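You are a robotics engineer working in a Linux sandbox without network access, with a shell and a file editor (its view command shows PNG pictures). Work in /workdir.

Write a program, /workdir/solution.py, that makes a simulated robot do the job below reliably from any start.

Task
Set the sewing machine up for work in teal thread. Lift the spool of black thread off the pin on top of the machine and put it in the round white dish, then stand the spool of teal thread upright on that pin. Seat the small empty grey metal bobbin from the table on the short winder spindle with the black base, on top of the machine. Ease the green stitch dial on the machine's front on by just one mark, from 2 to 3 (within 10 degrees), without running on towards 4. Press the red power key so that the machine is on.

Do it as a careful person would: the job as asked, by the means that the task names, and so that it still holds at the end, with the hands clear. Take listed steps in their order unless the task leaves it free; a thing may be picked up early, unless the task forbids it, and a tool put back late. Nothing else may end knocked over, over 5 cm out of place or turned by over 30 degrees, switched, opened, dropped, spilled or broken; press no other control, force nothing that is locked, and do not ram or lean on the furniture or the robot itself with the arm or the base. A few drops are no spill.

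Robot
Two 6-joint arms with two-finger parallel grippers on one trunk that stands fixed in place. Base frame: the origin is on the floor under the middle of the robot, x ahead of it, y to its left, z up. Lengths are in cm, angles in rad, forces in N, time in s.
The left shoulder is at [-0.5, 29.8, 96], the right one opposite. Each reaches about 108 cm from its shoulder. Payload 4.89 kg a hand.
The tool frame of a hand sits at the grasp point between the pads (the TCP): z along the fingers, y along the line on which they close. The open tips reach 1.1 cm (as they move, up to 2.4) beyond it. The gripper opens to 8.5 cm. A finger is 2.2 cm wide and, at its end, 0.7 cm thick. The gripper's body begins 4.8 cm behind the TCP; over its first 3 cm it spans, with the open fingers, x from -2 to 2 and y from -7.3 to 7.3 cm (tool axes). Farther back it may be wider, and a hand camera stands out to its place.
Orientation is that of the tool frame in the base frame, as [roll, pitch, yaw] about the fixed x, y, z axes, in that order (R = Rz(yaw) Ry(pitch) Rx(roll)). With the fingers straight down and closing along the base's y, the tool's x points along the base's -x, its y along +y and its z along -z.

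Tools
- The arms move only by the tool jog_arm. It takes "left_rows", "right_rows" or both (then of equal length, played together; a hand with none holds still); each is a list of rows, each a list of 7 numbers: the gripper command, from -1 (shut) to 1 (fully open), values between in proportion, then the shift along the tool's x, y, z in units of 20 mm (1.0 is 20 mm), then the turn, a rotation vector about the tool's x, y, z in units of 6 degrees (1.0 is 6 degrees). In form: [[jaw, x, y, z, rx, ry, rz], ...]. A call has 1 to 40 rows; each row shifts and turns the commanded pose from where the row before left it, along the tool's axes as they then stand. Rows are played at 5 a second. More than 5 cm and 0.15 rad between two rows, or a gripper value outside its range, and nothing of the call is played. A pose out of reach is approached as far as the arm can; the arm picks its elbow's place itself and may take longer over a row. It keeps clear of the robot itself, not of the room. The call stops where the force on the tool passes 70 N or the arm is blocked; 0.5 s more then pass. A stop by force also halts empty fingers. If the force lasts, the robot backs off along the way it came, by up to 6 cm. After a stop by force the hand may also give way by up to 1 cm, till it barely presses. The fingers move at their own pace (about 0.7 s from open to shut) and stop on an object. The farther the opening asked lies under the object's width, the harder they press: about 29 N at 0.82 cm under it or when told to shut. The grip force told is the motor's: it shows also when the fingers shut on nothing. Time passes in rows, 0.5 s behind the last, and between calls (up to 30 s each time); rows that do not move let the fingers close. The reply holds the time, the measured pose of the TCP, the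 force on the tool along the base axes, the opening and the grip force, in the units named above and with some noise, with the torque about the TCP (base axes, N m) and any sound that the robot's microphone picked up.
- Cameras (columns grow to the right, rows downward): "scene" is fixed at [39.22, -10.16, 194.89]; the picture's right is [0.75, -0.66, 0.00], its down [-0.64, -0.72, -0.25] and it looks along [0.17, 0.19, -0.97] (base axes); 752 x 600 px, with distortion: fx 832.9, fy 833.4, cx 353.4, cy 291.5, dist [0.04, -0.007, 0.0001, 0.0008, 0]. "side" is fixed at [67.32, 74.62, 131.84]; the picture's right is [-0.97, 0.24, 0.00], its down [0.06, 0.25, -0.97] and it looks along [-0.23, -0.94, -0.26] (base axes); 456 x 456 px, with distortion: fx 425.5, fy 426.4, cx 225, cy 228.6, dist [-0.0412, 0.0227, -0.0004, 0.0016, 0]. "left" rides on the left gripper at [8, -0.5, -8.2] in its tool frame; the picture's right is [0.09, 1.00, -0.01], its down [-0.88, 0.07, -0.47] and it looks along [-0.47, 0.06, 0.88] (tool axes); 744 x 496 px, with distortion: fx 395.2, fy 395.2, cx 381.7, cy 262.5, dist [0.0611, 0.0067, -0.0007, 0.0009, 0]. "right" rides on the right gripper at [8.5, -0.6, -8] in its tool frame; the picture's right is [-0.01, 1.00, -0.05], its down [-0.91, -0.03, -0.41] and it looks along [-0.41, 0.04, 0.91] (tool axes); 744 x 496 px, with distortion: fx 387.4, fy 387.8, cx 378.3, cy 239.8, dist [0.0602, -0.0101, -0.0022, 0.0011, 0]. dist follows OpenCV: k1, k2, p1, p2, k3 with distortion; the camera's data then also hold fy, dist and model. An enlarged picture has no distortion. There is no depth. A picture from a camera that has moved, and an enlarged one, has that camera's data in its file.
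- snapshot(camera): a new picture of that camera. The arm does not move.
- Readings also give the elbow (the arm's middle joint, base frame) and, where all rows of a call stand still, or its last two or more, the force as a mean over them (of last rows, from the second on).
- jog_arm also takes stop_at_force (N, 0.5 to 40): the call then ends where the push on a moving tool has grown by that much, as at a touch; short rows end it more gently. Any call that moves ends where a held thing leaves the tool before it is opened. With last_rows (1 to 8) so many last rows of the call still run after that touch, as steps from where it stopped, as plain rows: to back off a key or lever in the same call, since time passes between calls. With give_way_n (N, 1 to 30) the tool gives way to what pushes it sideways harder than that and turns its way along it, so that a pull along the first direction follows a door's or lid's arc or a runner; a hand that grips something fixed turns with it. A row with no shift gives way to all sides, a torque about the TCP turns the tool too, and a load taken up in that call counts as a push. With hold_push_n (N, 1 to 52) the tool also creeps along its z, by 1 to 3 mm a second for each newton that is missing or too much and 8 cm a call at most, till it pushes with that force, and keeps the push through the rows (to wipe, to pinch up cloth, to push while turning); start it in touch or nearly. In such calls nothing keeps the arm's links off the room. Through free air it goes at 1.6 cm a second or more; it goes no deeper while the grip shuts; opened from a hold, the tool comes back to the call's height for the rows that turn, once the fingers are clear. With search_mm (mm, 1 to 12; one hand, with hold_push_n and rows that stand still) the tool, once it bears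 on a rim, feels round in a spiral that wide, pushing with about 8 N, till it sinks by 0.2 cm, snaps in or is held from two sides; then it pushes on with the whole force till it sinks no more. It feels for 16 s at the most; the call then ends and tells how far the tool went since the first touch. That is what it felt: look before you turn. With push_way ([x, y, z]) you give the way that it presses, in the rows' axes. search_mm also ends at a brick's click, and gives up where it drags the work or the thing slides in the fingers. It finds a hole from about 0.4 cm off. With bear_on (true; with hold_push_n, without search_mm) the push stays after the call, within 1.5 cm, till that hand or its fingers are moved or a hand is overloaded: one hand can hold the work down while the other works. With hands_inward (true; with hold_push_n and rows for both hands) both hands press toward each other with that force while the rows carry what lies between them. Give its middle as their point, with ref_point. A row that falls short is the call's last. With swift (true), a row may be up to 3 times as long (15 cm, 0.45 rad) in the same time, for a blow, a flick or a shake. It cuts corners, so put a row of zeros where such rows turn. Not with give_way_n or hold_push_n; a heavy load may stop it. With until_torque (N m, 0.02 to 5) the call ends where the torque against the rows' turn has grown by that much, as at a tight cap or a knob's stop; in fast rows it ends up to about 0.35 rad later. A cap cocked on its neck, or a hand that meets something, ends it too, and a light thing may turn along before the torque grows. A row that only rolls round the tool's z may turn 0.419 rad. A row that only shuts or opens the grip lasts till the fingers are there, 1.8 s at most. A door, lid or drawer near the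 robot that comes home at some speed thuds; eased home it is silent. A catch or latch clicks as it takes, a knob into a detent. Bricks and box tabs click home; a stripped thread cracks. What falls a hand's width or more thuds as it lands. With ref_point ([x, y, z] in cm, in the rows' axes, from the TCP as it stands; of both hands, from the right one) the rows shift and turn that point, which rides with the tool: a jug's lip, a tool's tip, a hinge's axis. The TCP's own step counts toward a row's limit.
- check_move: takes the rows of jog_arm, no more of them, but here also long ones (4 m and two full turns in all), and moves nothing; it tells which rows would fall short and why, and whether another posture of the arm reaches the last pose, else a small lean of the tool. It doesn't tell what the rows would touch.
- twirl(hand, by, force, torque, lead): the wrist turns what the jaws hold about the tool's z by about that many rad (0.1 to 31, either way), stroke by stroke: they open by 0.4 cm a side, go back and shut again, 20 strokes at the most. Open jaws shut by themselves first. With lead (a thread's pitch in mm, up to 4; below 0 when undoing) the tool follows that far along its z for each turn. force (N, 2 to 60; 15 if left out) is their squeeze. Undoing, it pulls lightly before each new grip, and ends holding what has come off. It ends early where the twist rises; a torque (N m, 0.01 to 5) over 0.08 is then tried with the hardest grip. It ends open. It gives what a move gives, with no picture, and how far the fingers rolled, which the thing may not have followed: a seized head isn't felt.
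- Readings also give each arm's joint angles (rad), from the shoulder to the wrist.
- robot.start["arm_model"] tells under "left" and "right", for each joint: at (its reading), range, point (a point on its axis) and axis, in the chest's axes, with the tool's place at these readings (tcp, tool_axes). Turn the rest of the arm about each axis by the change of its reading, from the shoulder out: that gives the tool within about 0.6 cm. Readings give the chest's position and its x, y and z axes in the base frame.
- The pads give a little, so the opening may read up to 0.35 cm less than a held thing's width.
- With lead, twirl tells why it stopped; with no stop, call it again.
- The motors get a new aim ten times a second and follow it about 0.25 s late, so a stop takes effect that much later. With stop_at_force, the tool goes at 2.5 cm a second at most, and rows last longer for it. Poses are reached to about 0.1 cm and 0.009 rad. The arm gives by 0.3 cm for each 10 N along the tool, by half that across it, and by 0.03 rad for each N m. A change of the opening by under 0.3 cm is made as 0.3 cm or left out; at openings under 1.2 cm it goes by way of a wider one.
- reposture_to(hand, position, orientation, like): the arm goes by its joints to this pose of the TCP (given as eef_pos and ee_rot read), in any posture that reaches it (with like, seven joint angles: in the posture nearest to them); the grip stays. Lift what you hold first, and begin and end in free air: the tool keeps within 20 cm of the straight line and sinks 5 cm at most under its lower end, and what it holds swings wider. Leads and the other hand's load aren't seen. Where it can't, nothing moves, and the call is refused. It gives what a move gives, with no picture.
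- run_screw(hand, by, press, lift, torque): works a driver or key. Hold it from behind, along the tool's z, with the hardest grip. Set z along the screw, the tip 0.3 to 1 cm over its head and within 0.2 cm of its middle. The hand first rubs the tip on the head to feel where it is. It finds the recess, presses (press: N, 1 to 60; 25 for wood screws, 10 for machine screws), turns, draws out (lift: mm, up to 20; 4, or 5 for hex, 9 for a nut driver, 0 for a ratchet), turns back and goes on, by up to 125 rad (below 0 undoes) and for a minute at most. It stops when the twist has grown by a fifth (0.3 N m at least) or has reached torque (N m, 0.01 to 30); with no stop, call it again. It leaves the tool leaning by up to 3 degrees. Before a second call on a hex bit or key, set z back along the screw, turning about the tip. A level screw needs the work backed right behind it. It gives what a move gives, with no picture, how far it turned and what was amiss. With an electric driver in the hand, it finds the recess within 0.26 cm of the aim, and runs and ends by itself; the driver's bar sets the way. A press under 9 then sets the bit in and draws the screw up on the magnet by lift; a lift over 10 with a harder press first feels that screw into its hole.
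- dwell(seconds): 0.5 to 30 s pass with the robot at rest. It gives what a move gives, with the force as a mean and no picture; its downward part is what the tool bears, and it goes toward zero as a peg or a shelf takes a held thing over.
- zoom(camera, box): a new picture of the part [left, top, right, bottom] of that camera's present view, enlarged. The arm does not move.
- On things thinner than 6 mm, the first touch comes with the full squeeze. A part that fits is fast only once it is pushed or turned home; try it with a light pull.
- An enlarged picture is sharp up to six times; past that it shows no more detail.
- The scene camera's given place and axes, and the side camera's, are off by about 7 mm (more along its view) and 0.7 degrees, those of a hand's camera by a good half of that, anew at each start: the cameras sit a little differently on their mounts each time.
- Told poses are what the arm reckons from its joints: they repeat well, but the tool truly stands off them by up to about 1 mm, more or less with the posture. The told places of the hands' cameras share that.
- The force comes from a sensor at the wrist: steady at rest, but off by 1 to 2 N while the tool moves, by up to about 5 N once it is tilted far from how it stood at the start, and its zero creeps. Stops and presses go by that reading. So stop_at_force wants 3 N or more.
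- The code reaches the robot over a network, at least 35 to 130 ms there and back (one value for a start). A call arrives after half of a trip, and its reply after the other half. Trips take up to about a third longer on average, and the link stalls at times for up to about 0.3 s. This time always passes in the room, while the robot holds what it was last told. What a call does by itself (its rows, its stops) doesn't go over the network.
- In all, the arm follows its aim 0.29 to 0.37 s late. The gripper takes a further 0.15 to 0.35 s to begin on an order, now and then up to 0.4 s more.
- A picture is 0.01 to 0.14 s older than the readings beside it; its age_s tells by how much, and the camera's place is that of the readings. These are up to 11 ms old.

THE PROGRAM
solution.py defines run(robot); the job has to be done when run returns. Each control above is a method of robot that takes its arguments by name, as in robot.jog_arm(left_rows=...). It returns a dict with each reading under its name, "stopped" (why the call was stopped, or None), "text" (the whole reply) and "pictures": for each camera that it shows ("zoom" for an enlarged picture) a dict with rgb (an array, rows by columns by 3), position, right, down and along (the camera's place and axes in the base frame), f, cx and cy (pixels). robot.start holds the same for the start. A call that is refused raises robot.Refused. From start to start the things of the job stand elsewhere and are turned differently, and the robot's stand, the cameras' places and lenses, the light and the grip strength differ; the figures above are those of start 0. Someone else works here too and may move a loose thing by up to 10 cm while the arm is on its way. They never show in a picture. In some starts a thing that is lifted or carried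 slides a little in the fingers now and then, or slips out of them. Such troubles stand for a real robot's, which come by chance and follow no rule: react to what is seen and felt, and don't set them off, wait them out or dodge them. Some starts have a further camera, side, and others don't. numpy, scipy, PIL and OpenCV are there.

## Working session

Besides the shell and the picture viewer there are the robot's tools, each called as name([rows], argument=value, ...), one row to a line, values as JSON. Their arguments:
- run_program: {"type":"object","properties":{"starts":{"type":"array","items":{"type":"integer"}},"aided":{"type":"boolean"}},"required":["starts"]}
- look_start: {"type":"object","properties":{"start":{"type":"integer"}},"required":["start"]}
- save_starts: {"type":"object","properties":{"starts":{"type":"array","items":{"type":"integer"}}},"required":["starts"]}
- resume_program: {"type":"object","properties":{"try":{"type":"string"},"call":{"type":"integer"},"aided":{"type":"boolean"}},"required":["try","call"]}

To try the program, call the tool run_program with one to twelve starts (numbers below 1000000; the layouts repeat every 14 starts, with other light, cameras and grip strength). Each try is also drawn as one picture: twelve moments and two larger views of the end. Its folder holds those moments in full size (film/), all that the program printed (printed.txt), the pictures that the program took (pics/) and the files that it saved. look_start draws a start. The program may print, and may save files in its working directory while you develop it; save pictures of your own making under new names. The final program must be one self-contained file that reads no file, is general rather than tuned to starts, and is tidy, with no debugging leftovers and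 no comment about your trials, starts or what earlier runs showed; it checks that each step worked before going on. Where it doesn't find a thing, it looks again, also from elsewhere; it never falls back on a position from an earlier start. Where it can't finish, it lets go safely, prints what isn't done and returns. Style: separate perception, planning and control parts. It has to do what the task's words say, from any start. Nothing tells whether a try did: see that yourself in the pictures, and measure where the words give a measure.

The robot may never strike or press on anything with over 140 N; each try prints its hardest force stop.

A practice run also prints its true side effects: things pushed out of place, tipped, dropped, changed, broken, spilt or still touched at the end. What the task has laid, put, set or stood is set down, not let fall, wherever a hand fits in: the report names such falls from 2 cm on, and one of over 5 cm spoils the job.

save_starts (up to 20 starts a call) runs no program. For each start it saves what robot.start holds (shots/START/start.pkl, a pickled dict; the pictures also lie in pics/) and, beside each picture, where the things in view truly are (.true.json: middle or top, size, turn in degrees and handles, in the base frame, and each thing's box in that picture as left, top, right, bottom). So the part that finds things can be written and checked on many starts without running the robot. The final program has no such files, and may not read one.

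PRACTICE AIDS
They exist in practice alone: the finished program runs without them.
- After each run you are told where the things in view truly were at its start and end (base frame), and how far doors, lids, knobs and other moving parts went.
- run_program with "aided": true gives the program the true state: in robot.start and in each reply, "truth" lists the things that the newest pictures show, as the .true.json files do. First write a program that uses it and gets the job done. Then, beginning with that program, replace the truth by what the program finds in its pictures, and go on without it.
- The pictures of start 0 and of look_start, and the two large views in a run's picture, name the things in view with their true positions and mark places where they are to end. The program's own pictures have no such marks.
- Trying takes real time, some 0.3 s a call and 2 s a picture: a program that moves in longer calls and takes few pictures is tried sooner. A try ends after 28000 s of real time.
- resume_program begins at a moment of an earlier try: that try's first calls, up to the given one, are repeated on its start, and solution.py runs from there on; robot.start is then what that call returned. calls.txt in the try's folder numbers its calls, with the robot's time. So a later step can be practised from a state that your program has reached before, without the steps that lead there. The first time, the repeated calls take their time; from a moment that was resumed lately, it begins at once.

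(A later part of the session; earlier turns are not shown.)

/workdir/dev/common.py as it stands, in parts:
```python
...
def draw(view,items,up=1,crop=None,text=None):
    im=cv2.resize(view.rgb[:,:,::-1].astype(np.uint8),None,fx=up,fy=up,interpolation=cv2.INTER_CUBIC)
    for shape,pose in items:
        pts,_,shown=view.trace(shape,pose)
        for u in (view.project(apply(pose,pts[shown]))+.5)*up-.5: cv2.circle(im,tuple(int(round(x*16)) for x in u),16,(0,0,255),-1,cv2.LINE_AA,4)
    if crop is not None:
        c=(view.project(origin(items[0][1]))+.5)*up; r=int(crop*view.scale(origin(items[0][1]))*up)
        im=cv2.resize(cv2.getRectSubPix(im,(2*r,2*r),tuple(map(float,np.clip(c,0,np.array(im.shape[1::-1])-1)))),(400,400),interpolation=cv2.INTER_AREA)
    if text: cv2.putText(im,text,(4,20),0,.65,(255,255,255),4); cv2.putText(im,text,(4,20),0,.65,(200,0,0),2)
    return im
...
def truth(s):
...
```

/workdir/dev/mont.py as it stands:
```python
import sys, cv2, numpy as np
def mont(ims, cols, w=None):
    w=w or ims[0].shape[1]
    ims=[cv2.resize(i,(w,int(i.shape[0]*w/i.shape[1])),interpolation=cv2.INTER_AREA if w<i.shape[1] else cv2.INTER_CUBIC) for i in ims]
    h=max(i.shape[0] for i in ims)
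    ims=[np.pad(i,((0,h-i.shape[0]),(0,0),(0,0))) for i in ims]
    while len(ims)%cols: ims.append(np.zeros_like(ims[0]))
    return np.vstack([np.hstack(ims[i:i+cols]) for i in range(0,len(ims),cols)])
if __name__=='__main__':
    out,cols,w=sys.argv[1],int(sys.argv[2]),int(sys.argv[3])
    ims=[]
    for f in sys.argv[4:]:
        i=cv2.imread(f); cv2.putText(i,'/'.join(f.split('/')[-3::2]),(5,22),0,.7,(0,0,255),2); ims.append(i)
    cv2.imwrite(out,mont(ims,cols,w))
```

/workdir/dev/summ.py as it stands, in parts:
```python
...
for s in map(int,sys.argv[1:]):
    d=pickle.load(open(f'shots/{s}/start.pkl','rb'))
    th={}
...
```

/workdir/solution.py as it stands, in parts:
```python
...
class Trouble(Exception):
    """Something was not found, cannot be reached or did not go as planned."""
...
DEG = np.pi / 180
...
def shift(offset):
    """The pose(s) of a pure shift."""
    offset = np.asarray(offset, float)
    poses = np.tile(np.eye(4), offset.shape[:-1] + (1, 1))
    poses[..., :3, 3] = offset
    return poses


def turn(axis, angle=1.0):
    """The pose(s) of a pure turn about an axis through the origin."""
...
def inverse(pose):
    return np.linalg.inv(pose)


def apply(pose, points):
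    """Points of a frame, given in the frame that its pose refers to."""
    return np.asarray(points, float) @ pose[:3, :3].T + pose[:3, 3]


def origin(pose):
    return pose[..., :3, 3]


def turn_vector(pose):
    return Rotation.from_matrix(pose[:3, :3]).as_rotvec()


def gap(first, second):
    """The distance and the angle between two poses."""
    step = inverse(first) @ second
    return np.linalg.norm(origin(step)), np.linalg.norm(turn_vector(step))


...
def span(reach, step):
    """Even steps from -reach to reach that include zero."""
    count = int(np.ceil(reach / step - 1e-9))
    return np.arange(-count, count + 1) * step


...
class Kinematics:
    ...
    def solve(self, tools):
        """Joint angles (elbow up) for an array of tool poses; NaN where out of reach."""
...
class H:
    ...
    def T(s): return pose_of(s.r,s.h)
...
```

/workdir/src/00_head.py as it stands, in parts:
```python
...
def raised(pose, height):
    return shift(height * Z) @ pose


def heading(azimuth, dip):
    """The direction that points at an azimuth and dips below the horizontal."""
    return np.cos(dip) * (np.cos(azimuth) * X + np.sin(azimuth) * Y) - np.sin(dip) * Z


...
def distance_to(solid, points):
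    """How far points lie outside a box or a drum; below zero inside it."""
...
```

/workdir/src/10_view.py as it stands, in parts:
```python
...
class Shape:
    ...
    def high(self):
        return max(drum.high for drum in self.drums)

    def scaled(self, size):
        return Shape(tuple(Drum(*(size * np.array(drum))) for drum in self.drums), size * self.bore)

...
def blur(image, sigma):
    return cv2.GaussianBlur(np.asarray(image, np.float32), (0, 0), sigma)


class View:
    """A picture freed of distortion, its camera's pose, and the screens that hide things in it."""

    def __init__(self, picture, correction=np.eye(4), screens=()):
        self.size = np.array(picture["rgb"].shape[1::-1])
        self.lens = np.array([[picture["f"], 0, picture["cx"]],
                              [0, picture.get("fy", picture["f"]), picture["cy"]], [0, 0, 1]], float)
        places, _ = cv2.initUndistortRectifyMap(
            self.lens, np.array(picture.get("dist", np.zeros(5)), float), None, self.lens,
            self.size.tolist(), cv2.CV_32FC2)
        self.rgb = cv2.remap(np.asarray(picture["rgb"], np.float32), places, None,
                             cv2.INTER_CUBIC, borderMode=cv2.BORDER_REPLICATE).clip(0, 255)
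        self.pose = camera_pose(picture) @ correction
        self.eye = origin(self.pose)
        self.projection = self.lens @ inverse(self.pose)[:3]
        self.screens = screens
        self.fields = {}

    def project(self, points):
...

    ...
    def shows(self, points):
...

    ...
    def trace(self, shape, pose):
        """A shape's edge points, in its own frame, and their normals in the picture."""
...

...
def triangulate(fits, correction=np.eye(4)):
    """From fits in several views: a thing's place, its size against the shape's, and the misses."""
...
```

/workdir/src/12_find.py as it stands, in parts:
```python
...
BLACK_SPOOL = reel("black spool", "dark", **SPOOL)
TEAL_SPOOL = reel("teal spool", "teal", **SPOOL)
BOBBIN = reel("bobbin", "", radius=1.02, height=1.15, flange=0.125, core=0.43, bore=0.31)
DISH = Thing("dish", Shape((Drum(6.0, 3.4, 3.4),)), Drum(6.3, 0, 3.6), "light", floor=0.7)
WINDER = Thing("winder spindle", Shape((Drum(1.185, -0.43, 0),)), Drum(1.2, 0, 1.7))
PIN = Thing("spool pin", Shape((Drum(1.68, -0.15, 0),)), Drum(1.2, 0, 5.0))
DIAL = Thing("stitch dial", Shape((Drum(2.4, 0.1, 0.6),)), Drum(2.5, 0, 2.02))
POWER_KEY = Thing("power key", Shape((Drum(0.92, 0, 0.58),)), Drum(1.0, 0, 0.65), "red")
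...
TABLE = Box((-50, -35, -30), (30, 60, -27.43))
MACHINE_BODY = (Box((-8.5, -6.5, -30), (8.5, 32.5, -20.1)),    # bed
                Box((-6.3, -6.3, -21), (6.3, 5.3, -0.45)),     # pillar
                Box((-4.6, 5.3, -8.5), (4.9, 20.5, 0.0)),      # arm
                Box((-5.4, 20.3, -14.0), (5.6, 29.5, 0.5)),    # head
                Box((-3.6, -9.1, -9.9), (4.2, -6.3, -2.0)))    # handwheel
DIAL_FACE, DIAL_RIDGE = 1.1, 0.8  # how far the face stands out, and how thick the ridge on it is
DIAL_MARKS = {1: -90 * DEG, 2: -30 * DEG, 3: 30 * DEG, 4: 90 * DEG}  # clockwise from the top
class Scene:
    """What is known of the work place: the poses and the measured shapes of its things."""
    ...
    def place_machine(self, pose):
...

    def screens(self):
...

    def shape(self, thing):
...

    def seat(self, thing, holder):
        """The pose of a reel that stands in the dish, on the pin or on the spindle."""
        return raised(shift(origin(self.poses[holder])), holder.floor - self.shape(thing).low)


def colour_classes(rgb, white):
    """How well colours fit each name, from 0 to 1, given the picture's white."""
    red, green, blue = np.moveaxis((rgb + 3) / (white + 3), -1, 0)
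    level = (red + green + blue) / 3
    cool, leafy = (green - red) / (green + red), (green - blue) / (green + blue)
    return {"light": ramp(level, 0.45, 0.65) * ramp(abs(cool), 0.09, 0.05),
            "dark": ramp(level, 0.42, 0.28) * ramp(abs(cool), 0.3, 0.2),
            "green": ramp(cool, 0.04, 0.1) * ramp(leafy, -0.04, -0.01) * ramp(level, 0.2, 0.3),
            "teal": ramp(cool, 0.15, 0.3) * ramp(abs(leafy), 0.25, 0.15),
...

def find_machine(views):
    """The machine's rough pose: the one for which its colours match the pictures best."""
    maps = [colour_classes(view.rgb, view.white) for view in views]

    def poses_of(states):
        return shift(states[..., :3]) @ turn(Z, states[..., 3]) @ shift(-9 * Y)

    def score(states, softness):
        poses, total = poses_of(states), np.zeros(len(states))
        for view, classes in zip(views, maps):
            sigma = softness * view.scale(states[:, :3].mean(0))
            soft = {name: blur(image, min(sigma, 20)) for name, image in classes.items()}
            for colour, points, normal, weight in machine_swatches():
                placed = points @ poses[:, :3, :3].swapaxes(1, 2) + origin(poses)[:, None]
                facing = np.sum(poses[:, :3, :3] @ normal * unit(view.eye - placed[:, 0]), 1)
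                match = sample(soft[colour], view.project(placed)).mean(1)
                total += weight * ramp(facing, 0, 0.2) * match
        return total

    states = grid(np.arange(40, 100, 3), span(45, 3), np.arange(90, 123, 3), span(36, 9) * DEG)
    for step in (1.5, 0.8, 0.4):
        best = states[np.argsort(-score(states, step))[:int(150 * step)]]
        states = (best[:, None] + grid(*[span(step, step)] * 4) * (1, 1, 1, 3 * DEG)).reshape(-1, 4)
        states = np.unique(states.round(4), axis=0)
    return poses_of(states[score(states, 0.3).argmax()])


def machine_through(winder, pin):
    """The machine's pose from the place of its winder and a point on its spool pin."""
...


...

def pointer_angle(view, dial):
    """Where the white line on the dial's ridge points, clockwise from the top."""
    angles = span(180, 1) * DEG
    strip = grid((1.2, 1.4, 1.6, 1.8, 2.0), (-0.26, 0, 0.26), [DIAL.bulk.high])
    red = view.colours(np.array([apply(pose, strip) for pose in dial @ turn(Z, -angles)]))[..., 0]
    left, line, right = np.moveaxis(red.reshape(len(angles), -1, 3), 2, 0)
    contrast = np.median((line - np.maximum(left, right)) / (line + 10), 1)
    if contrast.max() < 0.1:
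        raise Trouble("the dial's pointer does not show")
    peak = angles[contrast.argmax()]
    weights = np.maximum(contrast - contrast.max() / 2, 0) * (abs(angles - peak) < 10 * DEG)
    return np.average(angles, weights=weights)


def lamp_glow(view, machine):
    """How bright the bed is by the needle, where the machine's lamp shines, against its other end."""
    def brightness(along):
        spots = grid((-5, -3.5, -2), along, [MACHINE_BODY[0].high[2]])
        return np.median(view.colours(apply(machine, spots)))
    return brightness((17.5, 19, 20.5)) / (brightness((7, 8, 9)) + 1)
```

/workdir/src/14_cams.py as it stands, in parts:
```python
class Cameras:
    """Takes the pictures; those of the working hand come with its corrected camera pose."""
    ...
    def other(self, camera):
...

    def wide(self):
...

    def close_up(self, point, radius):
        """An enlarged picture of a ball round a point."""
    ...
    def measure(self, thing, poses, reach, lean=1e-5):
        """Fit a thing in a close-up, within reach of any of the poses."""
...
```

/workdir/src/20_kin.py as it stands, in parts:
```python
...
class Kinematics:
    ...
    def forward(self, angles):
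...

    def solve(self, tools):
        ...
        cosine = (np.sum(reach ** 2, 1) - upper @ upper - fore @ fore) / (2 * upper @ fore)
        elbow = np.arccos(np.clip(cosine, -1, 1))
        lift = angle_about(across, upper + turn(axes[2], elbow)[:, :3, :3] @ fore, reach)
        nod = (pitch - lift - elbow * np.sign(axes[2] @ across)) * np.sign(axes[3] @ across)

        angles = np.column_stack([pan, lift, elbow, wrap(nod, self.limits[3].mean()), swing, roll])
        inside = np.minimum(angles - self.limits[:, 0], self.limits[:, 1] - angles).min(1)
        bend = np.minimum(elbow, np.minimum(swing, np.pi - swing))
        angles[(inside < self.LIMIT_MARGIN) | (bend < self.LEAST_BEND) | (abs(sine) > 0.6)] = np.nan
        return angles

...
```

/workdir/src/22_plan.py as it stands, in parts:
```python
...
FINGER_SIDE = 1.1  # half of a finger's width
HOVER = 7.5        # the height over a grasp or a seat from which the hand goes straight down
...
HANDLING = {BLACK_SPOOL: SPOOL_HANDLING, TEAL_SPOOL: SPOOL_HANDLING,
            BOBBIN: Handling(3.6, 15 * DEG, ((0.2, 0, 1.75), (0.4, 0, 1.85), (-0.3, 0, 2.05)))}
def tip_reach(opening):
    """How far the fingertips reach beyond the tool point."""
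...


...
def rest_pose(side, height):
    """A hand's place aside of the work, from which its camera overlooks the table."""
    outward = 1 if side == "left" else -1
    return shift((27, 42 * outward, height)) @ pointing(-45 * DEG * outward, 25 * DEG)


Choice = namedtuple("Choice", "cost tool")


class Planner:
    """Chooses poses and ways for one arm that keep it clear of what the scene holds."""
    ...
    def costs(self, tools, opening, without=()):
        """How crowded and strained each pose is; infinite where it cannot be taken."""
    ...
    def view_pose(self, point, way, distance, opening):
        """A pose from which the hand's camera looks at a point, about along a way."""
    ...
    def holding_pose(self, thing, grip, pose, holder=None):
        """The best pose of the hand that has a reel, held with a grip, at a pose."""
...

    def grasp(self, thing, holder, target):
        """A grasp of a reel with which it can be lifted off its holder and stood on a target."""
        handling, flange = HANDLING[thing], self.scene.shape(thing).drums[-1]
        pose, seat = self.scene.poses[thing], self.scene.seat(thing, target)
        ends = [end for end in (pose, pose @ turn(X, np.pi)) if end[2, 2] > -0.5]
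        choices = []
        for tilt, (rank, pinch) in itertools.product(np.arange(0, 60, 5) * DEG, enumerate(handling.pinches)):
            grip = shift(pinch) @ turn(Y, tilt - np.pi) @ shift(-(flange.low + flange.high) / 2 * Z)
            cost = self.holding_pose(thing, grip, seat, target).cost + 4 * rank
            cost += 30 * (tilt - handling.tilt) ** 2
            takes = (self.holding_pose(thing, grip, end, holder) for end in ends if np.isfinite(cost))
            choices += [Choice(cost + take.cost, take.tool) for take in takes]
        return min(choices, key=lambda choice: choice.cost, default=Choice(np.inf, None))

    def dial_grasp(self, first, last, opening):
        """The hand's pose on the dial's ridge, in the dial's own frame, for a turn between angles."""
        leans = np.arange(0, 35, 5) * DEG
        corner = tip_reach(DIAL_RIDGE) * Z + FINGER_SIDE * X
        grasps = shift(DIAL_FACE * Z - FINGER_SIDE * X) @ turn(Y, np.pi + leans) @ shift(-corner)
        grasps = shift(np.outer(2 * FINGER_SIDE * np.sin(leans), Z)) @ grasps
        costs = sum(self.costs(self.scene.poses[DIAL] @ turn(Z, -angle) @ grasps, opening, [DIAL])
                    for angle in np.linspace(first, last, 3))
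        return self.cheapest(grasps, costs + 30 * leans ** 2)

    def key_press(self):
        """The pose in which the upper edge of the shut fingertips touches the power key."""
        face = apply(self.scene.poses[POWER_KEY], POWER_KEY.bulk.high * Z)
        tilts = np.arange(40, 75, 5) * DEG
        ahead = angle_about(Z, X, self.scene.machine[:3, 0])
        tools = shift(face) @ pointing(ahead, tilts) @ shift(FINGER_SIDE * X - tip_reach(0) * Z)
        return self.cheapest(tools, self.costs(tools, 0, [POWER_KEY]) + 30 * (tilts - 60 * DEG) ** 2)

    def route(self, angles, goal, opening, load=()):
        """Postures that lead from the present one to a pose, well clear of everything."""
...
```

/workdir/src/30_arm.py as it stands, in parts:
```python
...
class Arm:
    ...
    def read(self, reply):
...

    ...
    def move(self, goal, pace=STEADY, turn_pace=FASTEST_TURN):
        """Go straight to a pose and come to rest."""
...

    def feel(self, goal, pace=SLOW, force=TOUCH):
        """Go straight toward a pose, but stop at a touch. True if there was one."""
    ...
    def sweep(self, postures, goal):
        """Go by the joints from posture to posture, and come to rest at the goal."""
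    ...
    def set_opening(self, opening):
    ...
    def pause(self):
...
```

```bash
cd /workdir && python - <<'EOF'
p='src/22_plan.py'; s=open(p).read()
a=s.index("        corner = tip_reach(DIAL_RIDGE)"); b=s.index("        costs = sum(self.costs(self.scene.poses[DIAL]")
s=s[:a]+'''        tips = shift(np.outer(DIAL_FACE + FINGER_SIDE * np.sin(leans), Z))
        grasps = tips @ turn(Y, np.pi + leans) @ shift(-tip_reach(DIAL_RIDGE) * Z)
'''+s[b:]
s=s.replace('''Choice = namedtuple("Choice", "cost tool")
''','''def aligned(tool, grip, seat):
    """The pose nearest to a tool pose in which the reel that it grips stands on a seat."""
    upright = turn(np.cross((tool @ grip)[:3, 2], Z)) @ tool
    return shift(origin(seat) - origin(upright @ grip)) @ upright


Choice = namedtuple("Choice", "cost tool")


def required(choice, purpose):
    if np.isinf(choice.cost):
        raise Trouble(f"the hand cannot reach clear to {purpose}")
    return choice.tool
''')
s=s.replace("def grasp(self, thing, holder, target):","def grasp(self, thing, target):").replace("can be lifted off its holder and stood","can be lifted and then stood")
s=s.replace("        choices = []\n","        holder, choices = self.scene.holder_of(thing), []\n")
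open(p,'w').write(s)
p='src/12_find.py'; s=open(p).read()
s=s.replace('''holder.floor - self.shape(thing).low)
''','''holder.floor - self.shape(thing).low)

    def holder_of(self, thing):
        """The dish, pin or spindle that a reel is in or on, if any."""
        for holder in (PIN, WINDER, DISH):
            if holder in self.poses:
                middle = origin(inverse(self.poses[holder]) @ self.poses[thing])
                if distance_to(holder.bulk, middle) < 0.7:
                    return holder
        return None
''')
open(p,'w').write(s)
EOF
cat > src/32_skills.py <<'EOF'
# =============================================================================
# Control: looking round, and handling things
# =============================================================================

class Lookout:
    """Takes the working hand to where it has to go, and looks for things with its camera."""

    # Azimuth, dip and distance of the looks at the machine's top that calibrate the camera.
    CALIBRATION_LOOKS = ((95, 40, 20), (45, 35, 18), (0, 50, 20), (-50, 55, 21), (-105, 65, 22))
    # Places round the machine, in its frame, that the hand looks over for a missing thing.
    SEARCH_PLACES = ((-20, -8), (-20, 22), (0, -14), (15, 2), (15, 26), (0, 42))

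    def __init__(self, robot):
        self.scene = Scene()
        self.arm, self.idle_arm = Arm(robot, "right"), Arm(robot, "left")
        self.cameras = Cameras(robot, self.arm, self.scene)
        self.rests = {arm: rest_pose(arm.side, origin(arm.pose)[2]) for arm in (self.arm, self.idle_arm)}
        self.planner = Planner(self.arm.kinematics, self.cameras.mount, self.scene, *self.rests.values())
        self.overview = []
        self.load, self.grip = None, None  # the reel in the hand, and its pose in the tool's frame

    def travel(self, goal):
        load = []
        if self.load:
            radius, *ends = self.load.bulk
            load = [(*apply(self.grip, end * Z), radius) for end in ends]
        self.arm.sweep(self.planner.route(self.arm.angles, goal, self.arm.width, load), goal)

    def look_at(self, point, azimuth, dip, distance):
        """Aim the camera at a point; the azimuth counts from the machine's front to its back."""
        way = self.scene.machine[:3, :3] @ heading(azimuth, dip)
        self.travel(required(self.planner.view_pose(point, way, distance, self.arm.width), "look"))

    def look_down_at(self, point, distance):
        """Aim the camera steeply at a point, from the side that the machine does not hide."""
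        x, y, _ = apply(inverse(self.scene.machine), point)
        self.look_at(point, np.arctan2(np.clip(y + 15, 0, 25) - y, -x), 62 * DEG, distance)

    def survey(self):
        """Draw both hands aside, find the machine and calibrate the hand's camera on it."""
        for arm, rest in self.rests.items():
            arm.sweep([arm.angles, arm.kinematics.solve(rest[None])[0]], rest)
        self.overview = [self.cameras.other("scene"), self.cameras.wide()]
        views = self.overview + [self.cameras.other(self.idle_arm.side)]
        for azimuth in (45, 10, 80):
            self.scene.place_machine(find_machine(views))
            self.look_at(apply(self.scene.machine, (1, 4, 2)), azimuth * DEG, 55 * DEG, 30)
            views.append(self.cameras.wide())
            self.scene.place_machine(find_machine(views))
            fits = self.sight_machine_top(reach=2.0)
            if fits:
                return self.calibrate(fits)
        raise Trouble("the sewing machine was not found")

    def sight_machine_top(self, reach):
        """Fits of the winder and of the spool on the pin, if both show."""
        scene = self.scene
        fits = (self.cameras.measure(WINDER, [scene.poses[WINDER]], reach),
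                self.cameras.measure(BLACK_SPOOL, [scene.seat(BLACK_SPOOL, PIN)], reach))
        return fits if min(fit.quality for fit in fits) > GOOD_FIT else None

    def calibrate(self, first_fits):
        scene, sightings = self.scene, [first_fits]
        scene.place_machine(machine_through(*(origin(fit.pose) for fit in first_fits)))
        for azimuth, dip, distance in self.CALIBRATION_LOOKS:
            self.look_at(apply(scene.machine, (1, 4, 2)), azimuth * DEG, dip * DEG, distance)
            sightings.append(self.sight_machine_top(reach=1.5))
        series = list(zip(*filter(None, sightings)))
        self.cameras.correction = camera_correction(series)
        places, sizes, misses = zip(*(triangulate(fits, self.cameras.correction) for fits in series))
        if len(series[0]) < 3 or np.median(np.abs(misses)) > 0.08:
            raise Trouble("the hand's camera could not be calibrated")
        scene.place_machine(machine_through(*places))
        scene.poses[BLACK_SPOOL] = shift(places[1])
        for thing, size in zip((WINDER, BLACK_SPOOL), sizes):
            scene.shapes[thing] = thing.shape.scaled(size)
        for view in self.overview:
            view.screens = scene.screens()

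    def spot(self, thing, middle, reach):
        """Look for a loose thing round a point, from where the hand is, and note where it is."""
        view = self.cameras.close_up(middle, reach + thing.shape.radius)
        for lying in (False, True)[:1 if thing is DISH else 2]:
            for fit in find_resting(view, thing, self.scene.machine, middle, reach, lying)[:2]:
                if fit.quality > 0.4 and thing is not DISH:
                    fit = self.cameras.measure(thing, [fit.pose], 1.0, lean=0.2 if lying else 1e-5)
                if fit.quality > GOOD_FIT:
                    self.scene.poses[thing] = fit.pose
                    return fit
        return None

    def guesses(self, thing):
        """Places where a thing may be: where it was last seen, then what wider views suggest."""
        def suggested(view, middle, reach, lying):
            fits = find_resting(view, thing, machine, middle, reach, lying)
            return [origin(fit.pose) for fit in fits[:2] if fit.quality > 0.4]

        machine = self.scene.machine
        if thing in self.scene.poses:
            yield origin(self.scene.poses[thing])
        for view in self.overview:
            yield from suggested(view, apply(machine, (-6, 10, 0)), 40, lying=False)
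        for place in self.SEARCH_PLACES:
            middle = apply(machine, (*place, TABLE.high[2]))
            try:
                self.look_down_at(middle, 38)
            except Trouble:
                continue
            view = self.cameras.wide()
            for lying in (False, True):
                yield from suggested(view, middle, 20, lying)

    def find(self, thing):
        """Find a loose thing, and end with the camera on it."""
        for place in self.guesses(thing):
            try:
                self.look_down_at(place, 22 + thing.shape.radius)
            except Trouble:
                continue
            fit = self.spot(thing, place, 13)
            if fit:
                return fit
        raise Trouble(f"the {thing.name} was not found")

    def sight_part(self, part):
        """Measure anew where a part lies on its face of the machine."""
        pose = self.scene.poses[part]
        fit = self.cameras.measure(part, [pose], 0.8)
        if fit.quality < 0.4:
            raise Trouble(f"the {part.name} does not show")
        eye, normal = origin(fit.camera), pose[:3, 2]
        ray = origin(fit.pose) - eye
        place = eye + ray * ((origin(pose) - eye) @ normal) / (ray @ normal)
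        self.scene.poses[part] = shift(place - origin(pose)) @ pose


class Worker(Lookout):
    """The hand's skills. Each looks just before it acts, and feels its way in."""

    def pick(self, thing, target):
        """Find a reel and lift it, with a grasp that suits the target."""
        arm, scene = self.arm, self.scene
        fits = [self.find(thing)]
        tool = required(self.planner.grasp(thing, target), f"grasp the {thing.name}")
        grip = inverse(tool) @ scene.poses[thing]
        arm.opening = HANDLING[thing].opening
        self.travel(raised(tool, HOVER))
        self.confirm(thing, fits)
        tool = scene.poses[thing] @ inverse(grip)
        arm.move(raised(tool, 4))
        if arm.feel(raised(tool, 0.6)):
            raise Trouble(f"the fingers met something by the {thing.name}")
        if arm.feel(tool, 2 * CREEP):
            arm.move(raised(arm.pose, 0.15))
        size = self.confirm(thing, fits)
        scene.shapes[thing] = scene.shape(thing).scaled(size)
        arm.set_opening(0)
        self.load, self.grip = thing, grip if grip[2, 2] < 0 else grip @ turn(X, np.pi)
        self.check_load()
        arm.move(raised(tool, HOVER))
        self.check_load()

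    def confirm(self, thing, fits):
        """Add a fit from here to those of a thing that must not have moved; gives its size."""
        pose = self.scene.poses[thing]
        fits.append(self.cameras.measure(thing, [pose], 0.6))
        place, size, misses = triangulate(fits)
        if fits[-1].quality < 0.4 or abs(misses).max() > 0.2:
            raise Trouble(f"the {thing.name} is no longer where it was")
        self.scene.poses[thing] = shift(place - origin(pose)) @ pose
        return size

    def holds_load(self):
        return self.load and abs(self.arm.width + 0.2 - 2 * self.scene.shape(self.load).radius) < 0.5

    def check_load(self):
        if not self.holds_load():
            raise Trouble(f"the {self.load.name} is not in the fingers")

    def sight_load(self):
        """Measure how the reel sits in the fingers; it may have slid or swung."""
        self.check_load()
        pinch = shift(apply(self.grip, self.load.shape.high * Z))
        swings = pinch @ turn(Y, np.array(sorted(span(36, 6), key=abs)) * DEG) @ inverse(pinch)
        fit = self.cameras.measure(self.load, self.arm.pose @ swings @ self.grip, 1.0, lean=0.2)
        if fit.quality < 0.4:
            raise Trouble(f"the {self.load.name} does not show in the fingers")
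        self.grip = inverse(self.arm.pose) @ fit.pose

    def bring_over(self, holder):
        """Carry the load over a holder, and give the hand's pose in which it will sit there."""
        scene = self.scene
        scene.poses.pop(self.load, None)
        for _ in range(4):
            choice = self.planner.holding_pose(self.load, self.grip, scene.seat(self.load, holder), holder)
            self.travel(raised(required(choice, f"the {holder.name}"), HOVER))
            if holder is not DISH:
                self.sight_part(holder)
            elif not self.spot(DISH, origin(scene.poses[DISH]), 2):
                self.find(DISH)
            self.sight_load()
            seated = aligned(choice.tool, self.grip, scene.seat(self.load, holder))
            distance, angle = gap(raised(seated, HOVER), self.arm.pose)
            if distance < 1 and angle < 6 * DEG:
                return seated
        raise Trouble(f"the {self.load.name} could not be lined up with the {holder.name}")

    def set_down(self, seated):
        """Lower the load till it stands."""
        self.arm.move(raised(seated, 4))
        if self.arm.feel(raised(seated, 0.6)):
            raise Trouble(f"the {self.load.name} met something on its way down")
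        self.arm.feel(raised(seated, -1.2), CREEP)
        self.check_load()

    def thread_onto(self, part, seated):
        """Lower the load over a pin or spindle, and press it home."""
        arm, length = self.arm, part.bulk.high
        arm.move(raised(seated, length + 0.6))
        arm.move(raised(seated, length + 0.3))
        arm.pause()
        free = arm.force
        if arm.feel(raised(seated, length - 0.6), CREEP):
            raise Trouble(f"the {self.load.name} caught on the {part.name}")
        for height, pace, force in ((0.4, SLOW, 10), (-0.8, CREEP, 10)):
            arm.pause()
            seated = shift(0.015 * (arm.force - free) * (1, 1, 0)) @ seated
            arm.feel(raised(seated, height), pace, force)
        self.check_load()

    def release(self):
        """Open the fingers and draw the hand straight up."""
        self.scene.poses[self.load] = self.arm.pose @ self.grip
        self.arm.set_opening(HANDLING[self.load].opening)
        self.load = None
        self.arm.move(raised(self.arm.pose, HOVER))

    def read_dial(self):
        """Look at the dial from the front, and tell where it points."""
        self.look_at(apply(self.scene.poses[DIAL], Z), 0, 5 * DEG, 19)
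        self.sight_part(DIAL)
        dial = self.scene.poses[DIAL]
        return pointer_angle(self.cameras.close_up(origin(dial), 3.5), dial)

    def turn_dial(self, first, last):
        """Pinch the dial's ridge and ease it from one angle to another."""
        arm, dial = self.arm, self.scene.poses[DIAL]
        arm.opening = opening = 2.2
        grasp = required(self.planner.dial_grasp(first, last, opening), "the dial")
        self.travel(dial @ turn(Z, -first) @ raised(grasp, 5))
        arm.move(dial @ turn(Z, -first) @ raised(grasp, 1.5))
        arm.feel(dial @ turn(Z, -first) @ raised(grasp, -0.3), 1.5 * CREEP)
        depth = origin(inverse(dial) @ arm.pose)[2] - origin(grasp)[2]
        if depth > 0.5:
            raise Trouble("the fingers did not pass the dial's ridge")
        grasp = raised(grasp, depth + 0.2)
        arm.move(dial @ turn(Z, -first) @ grasp)
        arm.set_opening(0)
        if abs(arm.width - DIAL_RIDGE) < 0.4:
            arm.move(dial @ turn(Z, -last) @ grasp, turn_pace=3 * DEG)
        arm.set_opening(opening)
        arm.move(dial @ turn(Z, -last) @ raised(grasp, 5))

    def read_lamp(self):
        """Look at the machine's front, and tell how much the bed glows by the needle."""
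        self.look_at(apply(self.scene.machine, (-8, 7, -17)), 15 * DEG, 30 * DEG, 28)
        return lamp_glow(self.cameras.wide(), self.scene.machine)

    def press_key(self, force):
        """Push the power key with the shut fingertips, up to a force. True if it clicked."""
        arm = self.arm
        arm.opening = 0
        self.sight_part(POWER_KEY)
        touching = required(self.planner.key_press(), "the power key")
        outward = self.scene.poses[POWER_KEY][:3, 2]
        self.travel(shift(4 * outward) @ touching)
        arm.move(shift(0.7 * outward) @ touching)
        arm.feel(shift(-(0.7 + 0.04 * force) * outward) @ touching, CREEP, force)
        clicked = arm.clicked
        arm.move(shift(4 * outward) @ touching)
        return clicked or arm.clicked


EOF
cat > src/40_job.py <<'EOF'
# =============================================================================
# The job
# =============================================================================

def stand_reel(worker, thing, holder):
    if holder is DISH:
        worker.find(DISH)
    worker.pick(thing, holder)
    seated = worker.bring_over(holder)
    if holder is DISH:
        worker.set_down(seated)
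    else:
        worker.thread_onto(holder, seated)
    worker.release()
    seat = worker.scene.seat(thing, holder)
    fit = worker.cameras.measure(thing, [seat], 1.0, lean=0.2)
    print("placed", thing.name, np.round(origin(fit.pose - seat), 2), round(fit.quality, 2))


def set_dial(worker):
    angle = worker.read_dial()
    worker.turn_dial(angle, DIAL_MARKS[3])
    print("dial", angle / DEG, worker.read_dial() / DEG)


def switch_on(worker):
    before = worker.read_lamp()
    clicked = worker.press_key(8)
    print("lamp", before, clicked, worker.read_lamp())


def run(robot):
    worker = Worker(robot)
    worker.survey()
    stand_reel(worker, BLACK_SPOOL, DISH)
    stand_reel(worker, TEAL_SPOOL, PIN)
    stand_reel(worker, BOBBIN, WINDER)
    set_dial(worker)
    switch_on(worker)
    worker.travel(worker.rests[worker.arm])
EOF
cat > dev/tail.py <<'EOF'


# ---- development only ----
import time as _time, traceback as _tb, pickle as _pickle, sys as _sys
_LOG=[]; _IMS=[]; _N=[0]
def _log(*a):
    _LOG.append(f"[{_N[0]}] "+' '.join(np.array2string(x,precision=2,suppress_small=True) if isinstance(x,np.ndarray) else (f'{x:.2f}' if isinstance(x,(float,np.floating)) else str(x)) for x in a))
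def _draw(view,shape,pose,text):
    try:
        im=np.ascontiguousarray(view.rgb[:,:,::-1]).astype(np.uint8)
        pts,_=view.trace(shape,pose); pts=apply(pose,pts)
        for u in view.project(pts[view.shows(pts)]): cv2.circle(im,tuple(int(np.clip(x*16,-1e6,1e6)) for x in u),22,(0,0,255),-1,cv2.LINE_AA,4)
        im=cv2.resize(im,(372,248),interpolation=cv2.INTER_AREA)
        cv2.putText(im,text,(3,14),0,.45,(255,255,255),3); cv2.putText(im,text,(3,14),0,.45,(160,0,0),1); _IMS.append(im)
    except Exception as e: _log('draw failed',e)
_locate=locate
def locate(view,shape,poses,reach,*a,**k):
    fit=_locate(view,shape,poses,reach,*a,**k); who=_sys._getframe(2).f_code.co_name
    _log('  locate',who,'r',shape.radius,'q',fit.quality,origin(fit.pose),'d',origin(fit.pose-poses[0]),'lean',np.degrees(np.arccos(np.clip(fit.pose[:3,2]@poses[0][:3,2],-1,1))))
    _draw(view,shape,fit.pose,f'{_N[0]} {who} q{fit.quality:.2f}'); return fit
_find_resting=find_resting
def find_resting(view,thing,machine,middle,reach,*a,**k):
    t=_time.process_time(); fits=_find_resting(view,thing,machine,middle,reach,*a,**k)
    _log('  resting',thing.name,reach,a,k,[(np.round(origin(f.pose),1).tolist(),round(float(f.quality),2)) for f in fits[:3]],'cpu',_time.process_time()-t)
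    if fits: _draw(view,thing.shape,fits[0].pose,f'{_N[0]} rest {thing.name} q{fits[0].quality:.2f}')
    return fits
_cc=camera_correction
def camera_correction(series):
    C=_cc(series); _log('  correction',origin(C),turn_vector(C)/DEG)
    for s in series:
        p,z,m=triangulate(s,C); _log('   ',len(s),p,'size%.3f'%z,'miss max %.3f rms %.3f'%(abs(m).max(),m.std()))
    return C
def _wrap_fn(name):
    f=globals()[name]
    def g(*a,**k):
        t=_time.process_time(); r=f(*a,**k)
        _log('  '+name,*( (origin(r),turn_vector(r)[2]/DEG) if np.shape(r)==(4,4) else (r/DEG if name=='pointer_angle' else r,)),'cpu',_time.process_time()-t); return r
    globals()[name]=g
for _n in ('find_machine','pointer_angle','lamp_glow'): _wrap_fn(_n)
_tinit=Trouble.__init__
def _ti(self,*a): _log('TROUBLE',*a); _tinit(self,*a)
Trouble.__init__=_ti
_follow=Arm.follow
def _f(self,poses,**o):
    k=dict(o); ok=_follow(self,poses,**o); z=self.pose[:3,2]
    _log(_sys._getframe(2).f_code.co_name,_sys._getframe(1).f_code.co_name,len(poses),k or '','' if ok else 'STOP',origin(self.pose),'err',origin(self.pose-poses[-1]),'az%d tilt%d'%(np.degrees(np.arctan2(-self.pose[0,1],self.pose[1,1])),np.degrees(np.arccos(np.clip(-z[2],-1,1)))),'F',self.force,'w',self.width)
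    return ok
Arm.follow=_f
class _Robot:
    def __init__(s,r): s._r=r; s.start=r.start; s.Refused=r.Refused; s.t=0
    def __getattr__(s,n):
        f=getattr(s._r,n)
        def g(**k):
            _N[0]+=1; r=f(**k); s.t=r.get('time_s',s.t)
            e={a:b for a,b in r.items() if not a.startswith(('left_','right_','chest','truth','pictures','text','time_s')) and b is not None}
            if e: _log('     *',n,str(e)[:260])
            return r
        return g
_run=run
def run(robot):
    r=_Robot(robot); t=_time.process_time()
    try: _run(r)
    except Exception: _log(_tb.format_exc()); print('CRASH',_tb.format_exc()[-400:])
    print('calls',_N[0],'time',r.t,'cpu',round(_time.process_time()-t))
    open('log.txt','w').write('\n'.join(_LOG)+'\n')
    for j in range(0,len(_IMS),25):
        ims=_IMS[j:j+25]; ims+=[np.zeros_like(ims[0])]*(-len(ims)%5)
        cv2.imwrite(f'fits{j//25}.jpg',np.vstack([np.hstack(ims[i:i+5]) for i in range(0,len(ims),5)]))
EOF
cat > dev/build.sh <<'EOF'
#!/bin/bash
cd /workdir; if [ "$1" = final ]; then cat src/*.py > solution.py; else cat src/*.py dev/tail.py > solution.py; fi; python -c "import solution" && wc -l solution.py; rm -rf __pycache__
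EOF
chmod +x dev/build.sh; dev/build.sh
sed -i 's/pts,_,shown=view.trace(shape,pose)/pts,_=view.trace(shape,pose); shown=view.shows(apply(pose,pts))/' dev/common.py
cat > dev/t5.py <<'EOF'
from common import *
for s in map(int,sys.argv[1:]):
    d=pickle.load(open(f'shots/{s}/start.pkl','rb')); T=truth(s); t=time.time()
    pose=find_machine([View(d['pictures'][c]) for c in('scene','left','right')])
    E=inverse(T['machine'])@pose; out=f"{s:3d} M {np.round(origin(E),1)} {turn_vector(E)[2]/DEG:5.1f} {time.time()-t:.1f}s"
    v=View(d['pictures']['scene'],screens=[(T['machine'],b) for b in MACHINE_BODY])
    for th,k in((TEAL_SPOOL,'teal'),(BOBBIN,'bobbin'),(DISH,'dish')):
        t=time.time(); fs=find_resting(v,th,T['machine'],apply(T['machine'],(-6,10,0)),40)
        good=[np.linalg.norm(origin(f.pose)-T[k])<3.5 for f in fs]; r=good.index(True) if any(good) else -1
        out+=f" | {k} rank {r} q {fs[r].quality if r>=0 else 0:.2f} other {max([f.quality for f,g in zip(fs,good) if not g],default=0):.2f} {time.time()-t:.1f}s"
    print(out,flush=True)
EOF
export OMP_NUM_THREADS=1; (python dev/t5.py 0 1 2 3 4 7 15 16 > /tmp/a.txt 2>&1 & python dev/t5.py 17 18 19 23 25 26 27 33 > /tmp/b.txt 2>&1; wait); cat /tmp/a.txt /tmp/b.txt
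```

```text
1442 solution.py
  0 M [ 0.8  0.3 -1.1]  -0.1 1.4s | teal rank 0 q 0.90 other 0.25 2.1s | bobbin rank 0 q 0.89 other 0.63 2.3s | dish rank 0 q 1.00 other 0.62 1.9s
  1 M [-0.  -0.7 -0.6]   0.5 1.3s | teal rank 0 q 0.46 other 0.22 1.5s | bobbin rank 0 q 0.92 other 0.39 2.1s | dish rank 0 q 1.00 other 0.52 2.1s
  2 M [  2.7   2.4 -11.9]  -0.6 1.3s | teal rank 0 q 0.87 other 0.27 1.9s | bobbin rank 0 q 0.85 other 0.52 2.1s | dish rank 0 q 1.00 other 0.54 1.7s
  3 M [ -2.   10.5 -12.2]  38.0 1.3s | teal rank 0 q 0.81 other 0.27 1.6s | bobbin rank 0 q 0.90 other 0.36 1.8s | dish rank 0 q 0.84 other 0.41 1.8s
  4 M [ 1.   0.1 -1.4]   0.0 1.3s | teal rank 0 q 0.30 other 0.15 1.6s | bobbin rank 0 q 0.77 other 0.39 1.9s | dish rank 0 q 0.94 other 0.45 1.8s
  7 M [ 0.2 -0.3  0.1]  -0.5 1.3s | teal rank 1 q 0.42 other 0.49 1.9s | bobbin rank 0 q 1.00 other 0.33 2.2s | dish rank 0 q 1.00 other 0.47 1.8s
 15 M [-0.2  0.4  0.1]  -0.7 1.3s | teal rank 0 q 0.77 other 0.27 1.7s | bobbin rank 0 q 0.83 other 0.47 2.0s | dish rank 0 q 0.90 other 0.46 1.7s
 16 M [ 2.3  0.9 -7.3]  -0.6 1.4s | teal rank 0 q 0.82 other 0.40 1.8s | bobbin rank 0 q 0.97 other 0.47 2.0s | dish rank 0 q 1.00 other 0.52 1.7s
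 17 M [ 0.1 -0.3 -0.6]  -0.1 1.4s | teal rank 2 q 0.28 other 0.48 1.4s | bobbin rank 0 q 1.00 other 0.55 1.6s | dish rank 0 q 1.00 other 0.58 1.6s
 18 M [ 1.1  0.6 -7.3]  -3.3 1.4s | teal rank 1 q 0.73 other 0.91 1.7s | bobbin rank 0 q 0.75 other 0.47 2.2s | dish rank 0 q 0.98 other 0.51 1.8s
 19 M [ 0.9  0.1 -5.8]   1.1 1.3s | teal rank 0 q 0.84 other 0.43 1.9s | bobbin rank 0 q 0.77 other 0.48 2.0s | dish rank 0 q 0.94 other 0.51 1.8s
 23 M [  2.8   3.1 -12.8]   1.8 1.3s | teal rank 0 q 0.78 other 0.23 1.6s | bobbin rank 0 q 0.81 other 0.55 2.1s | dish rank 0 q 0.81 other 0.42 1.7s
 25 M [ 1.2  1.3 -1.9]  -1.2 1.3s | teal rank 0 q 0.74 other 0.27 1.6s | bobbin rank 0 q 0.85 other 0.62 1.7s | dish rank 0 q 0.97 other 0.61 1.6s
 26 M [-0.1 -0.1 -0.2]   1.3 1.3s | teal rank 0 q 0.84 other 0.23 1.7s | bobbin rank 0 q 0.64 other 0.47 1.9s | dish rank 0 q 1.00 other 0.48 1.7s
 27 M [ 0.5  0.3 -0.5]   1.1 1.3s | teal rank 0 q 0.79 other 0.47 1.7s | bobbin rank 2 q 0.35 other 0.51 2.0s | dish rank 0 q 1.00 other 0.49 1.7s
 33 M [ 0.7  0.5 -1.8]   0.2 1.3s | teal rank 0 q 0.83 other 0.21 1.3s | bobbin rank 0 q 0.68 other 0.35 1.9s | dish rank 0 q 0.85 other 0.48 1.6s
```

```bash
cd /workdir && wc -l src/* dev/tail.py && python - <<'EOF'
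p='src/12_find.py'; s=open(p).read()
s=s.replace('''    maps = [colour_classes(view.rgb, view.white) for view in views]
''','''    maps = [colour_classes(view.rgb, view.white) for view in views]
    by_chance = {"light": 0.9, "dark": 0.3, "green": 0.3, "red": 0.1}
''').replace("soft = {name: blur(image, min(sigma, 20)) for name, image in classes.items()}","soft = {name: blur(classes[name] - by_chance[name], min(sigma, 20)) for name in by_chance}")
open(p,'w').write(s)
EOF
export OMP_NUM_THREADS=1; (python dev/t5.py 2 3 16 > /tmp/a.txt 2>&1 & python dev/t5.py 18 19 23 > /tmp/b.txt 2>&1; wait); cat /tmp/a.txt /tmp/b.txt | cut -c1-50; dev/build.sh
```

```text
  168 src/00_head.py
  262 src/10_view.py
  232 src/12_find.py
   39 src/14_cams.py
   79 src/20_kin.py
  189 src/22_plan.py
   82 src/30_arm.py
  283 src/32_skills.py
   40 src/40_job.py
   68 dev/tail.py
 1442 total
  2 M [ 20.3 -51.7  10.3] -24.3 1.4s | teal rank 0
  3 M [ 0.8  0.1 -1. ]  -0.1 1.4s | teal rank 0 q 
 16 M [0.2 0.  0.1]  -0.3 1.4s | teal rank 0 q 0.8
 18 M [25.4 13.2 -8.9]  48.6 1.4s | teal rank 1 q 
 19 M [23.5 34.8 15.2]  40.7 1.4s | teal rank 0 q 
 23 M [ 19.8 -35.3  13.5] -19.8 1.4s | teal rank 0
1443 solution.py
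```

run_program(starts=[0])

```text
start 0: the program ran to its end; ended at 0 s after 1 calls; force stops 0; side effects: none; picture: runs/007_start0/film.png
truly, at the start (base frame, cm): spool of thread middle [71.3, 3.1, 109.9], turned -94.0 degrees; sorting dish top [46.5, 1.1, 80.5], turned 172.0 degrees; spool of thread middle [49.3, -18.1, 82.3], turned 20.0 degrees; spool pin top [71.3, 3.1, 107.4], turned -94.0 degrees; empty bobbin middle [54.3, 9.1, 80.3], turned -126.0 degrees; bobbin winder spindle top [68.2, -4.7, 107.2], turned -94.0 degrees; stitch length dial middle [61.2, -4.4, 100.6], turned to -30.0 degrees (shut -90.0, open 90.0); sewing machine power key middle [61.3, -7.5, 92.0], slid to -0.0 (shut 0.0, open 0.3); take-up lever middle [66.0, 19.2, 105.4], slid to 0.01 (shut 0.0, open 5.0); bobbin winder middle [68.2, -4.7, 107.2], slid to 0.0 (shut 0.0, open 1.2)
truly, at the end (base frame, cm): spool of thread middle [71.3, 3.1, 109.9], turned -94.0 degrees; sorting dish top [46.5, 1.1, 80.5], turned 172.0 degrees; spool of thread middle [49.3, -18.1, 82.3], turned 20.0 degrees; spool pin top [71.3, 3.1, 107.4], turned -94.0 degrees; empty bobbin middle [54.3, 9.1, 80.3], turned -126.0 degrees; bobbin winder spindle top [68.2, -4.7, 107.2], turned -94.0 degrees; stitch length dial middle [61.2, -4.4, 100.6], turned to -30.0 degrees (shut -90.0, open 90.0); sewing machine power key middle [61.3, -7.5, 92.0], slid to -0.0 (shut 0.0, open 0.3); take-up lever middle [66.0, 19.2, 105.4], slid to 0.01 (shut 0.0, open 5.0); bobbin winder middle [68.2, -4.7, 107.2], slid to 0.0 (shut 0.0, open 1.2)
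truly, parts that move: stitch length dial turns from -90 (shut) to 90 (open) degrees: -30 at the start, -30 to -30 on the way, -30 at the end; sewing machine power key slides from 0 (shut) to 3 (open) mm: -0 at the start, -0 to -0 on the way, -0 at the end; take-up lever slides from 0 (shut) to 50 (open) mm: 0.1 at the start, 0.1 to 0.1 on the way, 0.1 at the end; bobbin winder slides from 0 (shut) to 12 (open) mm: 0 at the start, 0 to 0 on the way, 0 at the end
CRASH  goal)[0] > 2:
           ~~~~~~~~~~~^^^^^^^^^^^^^^^^^^^^
  File "solution.py", line 1420, in _f
    k=dict(o); ok=_follow(self,poses,**o); z=self.pose[:3,2]
                  ~~~~~~~^^^^^^^^^^^^^^^^
  File "solution.py", line 1013, in follow
    raise Trouble(f"a move was refused ({refusal})") from refusal
<run_path>.Trouble: a move was refused (row 1 steps farther than a row can; nothing moved)

calls 1 time 0 cpu 0
```

```bash
cd /workdir && cat > dev/t6.py <<'EOF'
from common import *
class R: start=pickle.load(open('shots/0/start.pkl','rb'))
for side in('right','left'):
    a=Arm(R,side); print(gap(a.pose,a.kinematics.forward(a.angles)),a.angles,a.kinematics.solve(a.pose[None]),a.kinematics.solve(rest_pose(side,131)[None]))
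    print(a.row(inverse(a.pose)@a.kinematics.forward(a.angles)))
    print(a.kinematics.limits.T)
EOF
python dev/t6.py; cat runs/007_start0/calls.txt | cut -c1-600
```

```text
(np.float64(0.06242318959291444), np.float64(0.0012459469466289362)) [ 0.335 -0.215  1.26   1.044  1.571  0.335] [[ 0.336 -0.215  1.259  1.044  1.571  0.337]] [[nan nan nan nan nan nan]]
[1.0, -0.012234028448567358, -0.013402929142715791, 0.025393969521388726, 0.0015802176059201724, 0.008484221518770225, -0.008190318958938592]
[[-2.967 -1.658  0.035 -1.152 -2.967 -3.054]
 [ 2.967  1.955  2.862  4.765  2.967  3.054]]
(np.float64(0.03657286040578955), np.float64(0.0010960090565416086)) [ 0.487 -0.059  1.176  1.117  1.571  0.489] [[ 0.488 -0.058  1.175  1.116  1.571  0.489]] [[nan nan nan nan nan nan]]
[1.0, 1.5332410470136892e-06, 0.017145584949590287, 0.006357864732038365, 0.003351939095925289, -0.00041479405903908716, -0.009906160947115484]
[[-2.967 -1.658  0.035 -1.152 -2.967 -3.054]
 [ 2.967  1.955  2.862  4.765  2.967  3.054]]cat: runs/007_start0/calls.txt: No such file or directory
```

```bash
cd /workdir && sed -i 's/shift((27, 42 \* outward, height)) @ pointing(-45 \* DEG \* outward, 25 \* DEG)/shift((36, 44 * outward, height)) @ pointing(-55 * DEG * outward, 25 * DEG)/' src/22_plan.py && sed -i 's/(abs(sine) > 0.6)/(abs(sine) > 0.75)/' src/20_kin.py && python dev/t6.py | grep '^(np' && dev/build.sh
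```

```text
(np.float64(0.06242318959291444), np.float64(0.0012459469466289362)) [ 0.335 -0.215  1.26   1.044  1.571  0.335] [[ 0.336 -0.215  1.259  1.044  1.571  0.337]] [[-0.942 -0.499  1.5    0.851  1.16  -1.933]]
(np.float64(0.03657286040578955), np.float64(0.0010960090565416086)) [ 0.487 -0.059  1.176  1.117  1.571  0.489] [[ 0.488 -0.058  1.175  1.116  1.571  0.489]] [[-0.94  -0.498  1.501  0.853  1.159 -1.932]]
1443 solution.py
```

run_program(starts=[0])

```text
start 0: the program ran to its end; ended at 211 s after 120 calls; force stops 0; side effects: none; picture: runs/008_start0/film.png
truly, at the start (base frame, cm): spool of thread middle [71.3, 3.1, 109.9], turned -94.0 degrees; sorting dish top [46.5, 1.1, 80.5], turned 172.0 degrees; spool of thread middle [49.3, -18.1, 82.3], turned 20.0 degrees; spool pin top [71.3, 3.1, 107.4], turned -94.0 degrees; empty bobbin middle [54.3, 9.1, 80.3], turned -126.0 degrees; bobbin winder spindle top [68.2, -4.7, 107.2], turned -94.0 degrees; stitch length dial middle [61.2, -4.4, 100.6], turned to -30.0 degrees (shut -90.0, open 90.0); sewing machine power key middle [61.3, -7.5, 92.0], slid to -0.0 (shut 0.0, open 0.3); take-up lever middle [66.0, 19.2, 105.4], slid to 0.01 (shut 0.0, open 5.0); bobbin winder middle [68.2, -4.7, 107.2], slid to 0.0 (shut 0.0, open 1.2)
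truly, at the end (base frame, cm): spool of thread middle [46.6, 1.1, 83.0], turned -93.0 degrees; sorting dish top [46.5, 1.1, 80.5], turned 172.0 degrees; spool of thread middle [71.3, 3.1, 109.9], turned 23.0 degrees; spool pin top [71.3, 3.1, 107.4], turned -94.0 degrees; empty bobbin middle [68.2, -4.7, 107.8], turned -114.0 degrees; bobbin winder spindle top [68.2, -4.7, 107.2], turned -94.0 degrees; stitch length dial middle [61.2, -4.4, 100.6], turned to 30.0 degrees (shut -90.0, open 90.0); sewing machine power key middle [61.3, -7.5, 92.0], slid to -0.0 (shut 0.0, open 0.3)
truly, parts that move: stitch length dial turns from -90 (shut) to 90 (open) degrees: -30 at the start, -30 to 30 on the way, 30 at the end; sewing machine power key slides from 0 (shut) to 3 (open) mm: -0 at the start, -0 to 2 on the way, -0 at the end; take-up lever slides from 0 (shut) to 50 (open) mm: 0.1 at the start, 0.1 to 0.1 on the way, 0.1 at the end; bobbin winder slides from 0 (shut) to 12 (open) mm: 0 at the start, 0 to 0 on the way, 0 at the end; handwheel turns from 0 (shut) to 360 (open) degrees: -0 at the start, -0 to -0 on the way, -0 at the end; reverse key slides from 0 (shut) to 3 (open) mm: -0 at the start, -0 to -0 on the way, -0 at the end; sew key slides from 0 (shut) to 3 (open) mm: -0 at the start, -0 to -0 on the way, -0 at the end; spring catch of the winder spindle slides from 0 (shut) to 2 (open) mm: 0 at the start, 0 to 0 on the way, -0 at the end
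placed black spool [-0.01  0.02 -0.02] 0.89
placed teal spool [-0.02 -0.03  0.03] 0.88
placed bobbin [-0.04 -0.06  0.04] 0.94
dial -29.877423068530057 30.146459790535104
lamp 1.138444 True 1.421248
calls 120 time 211.3 cpu 22
```

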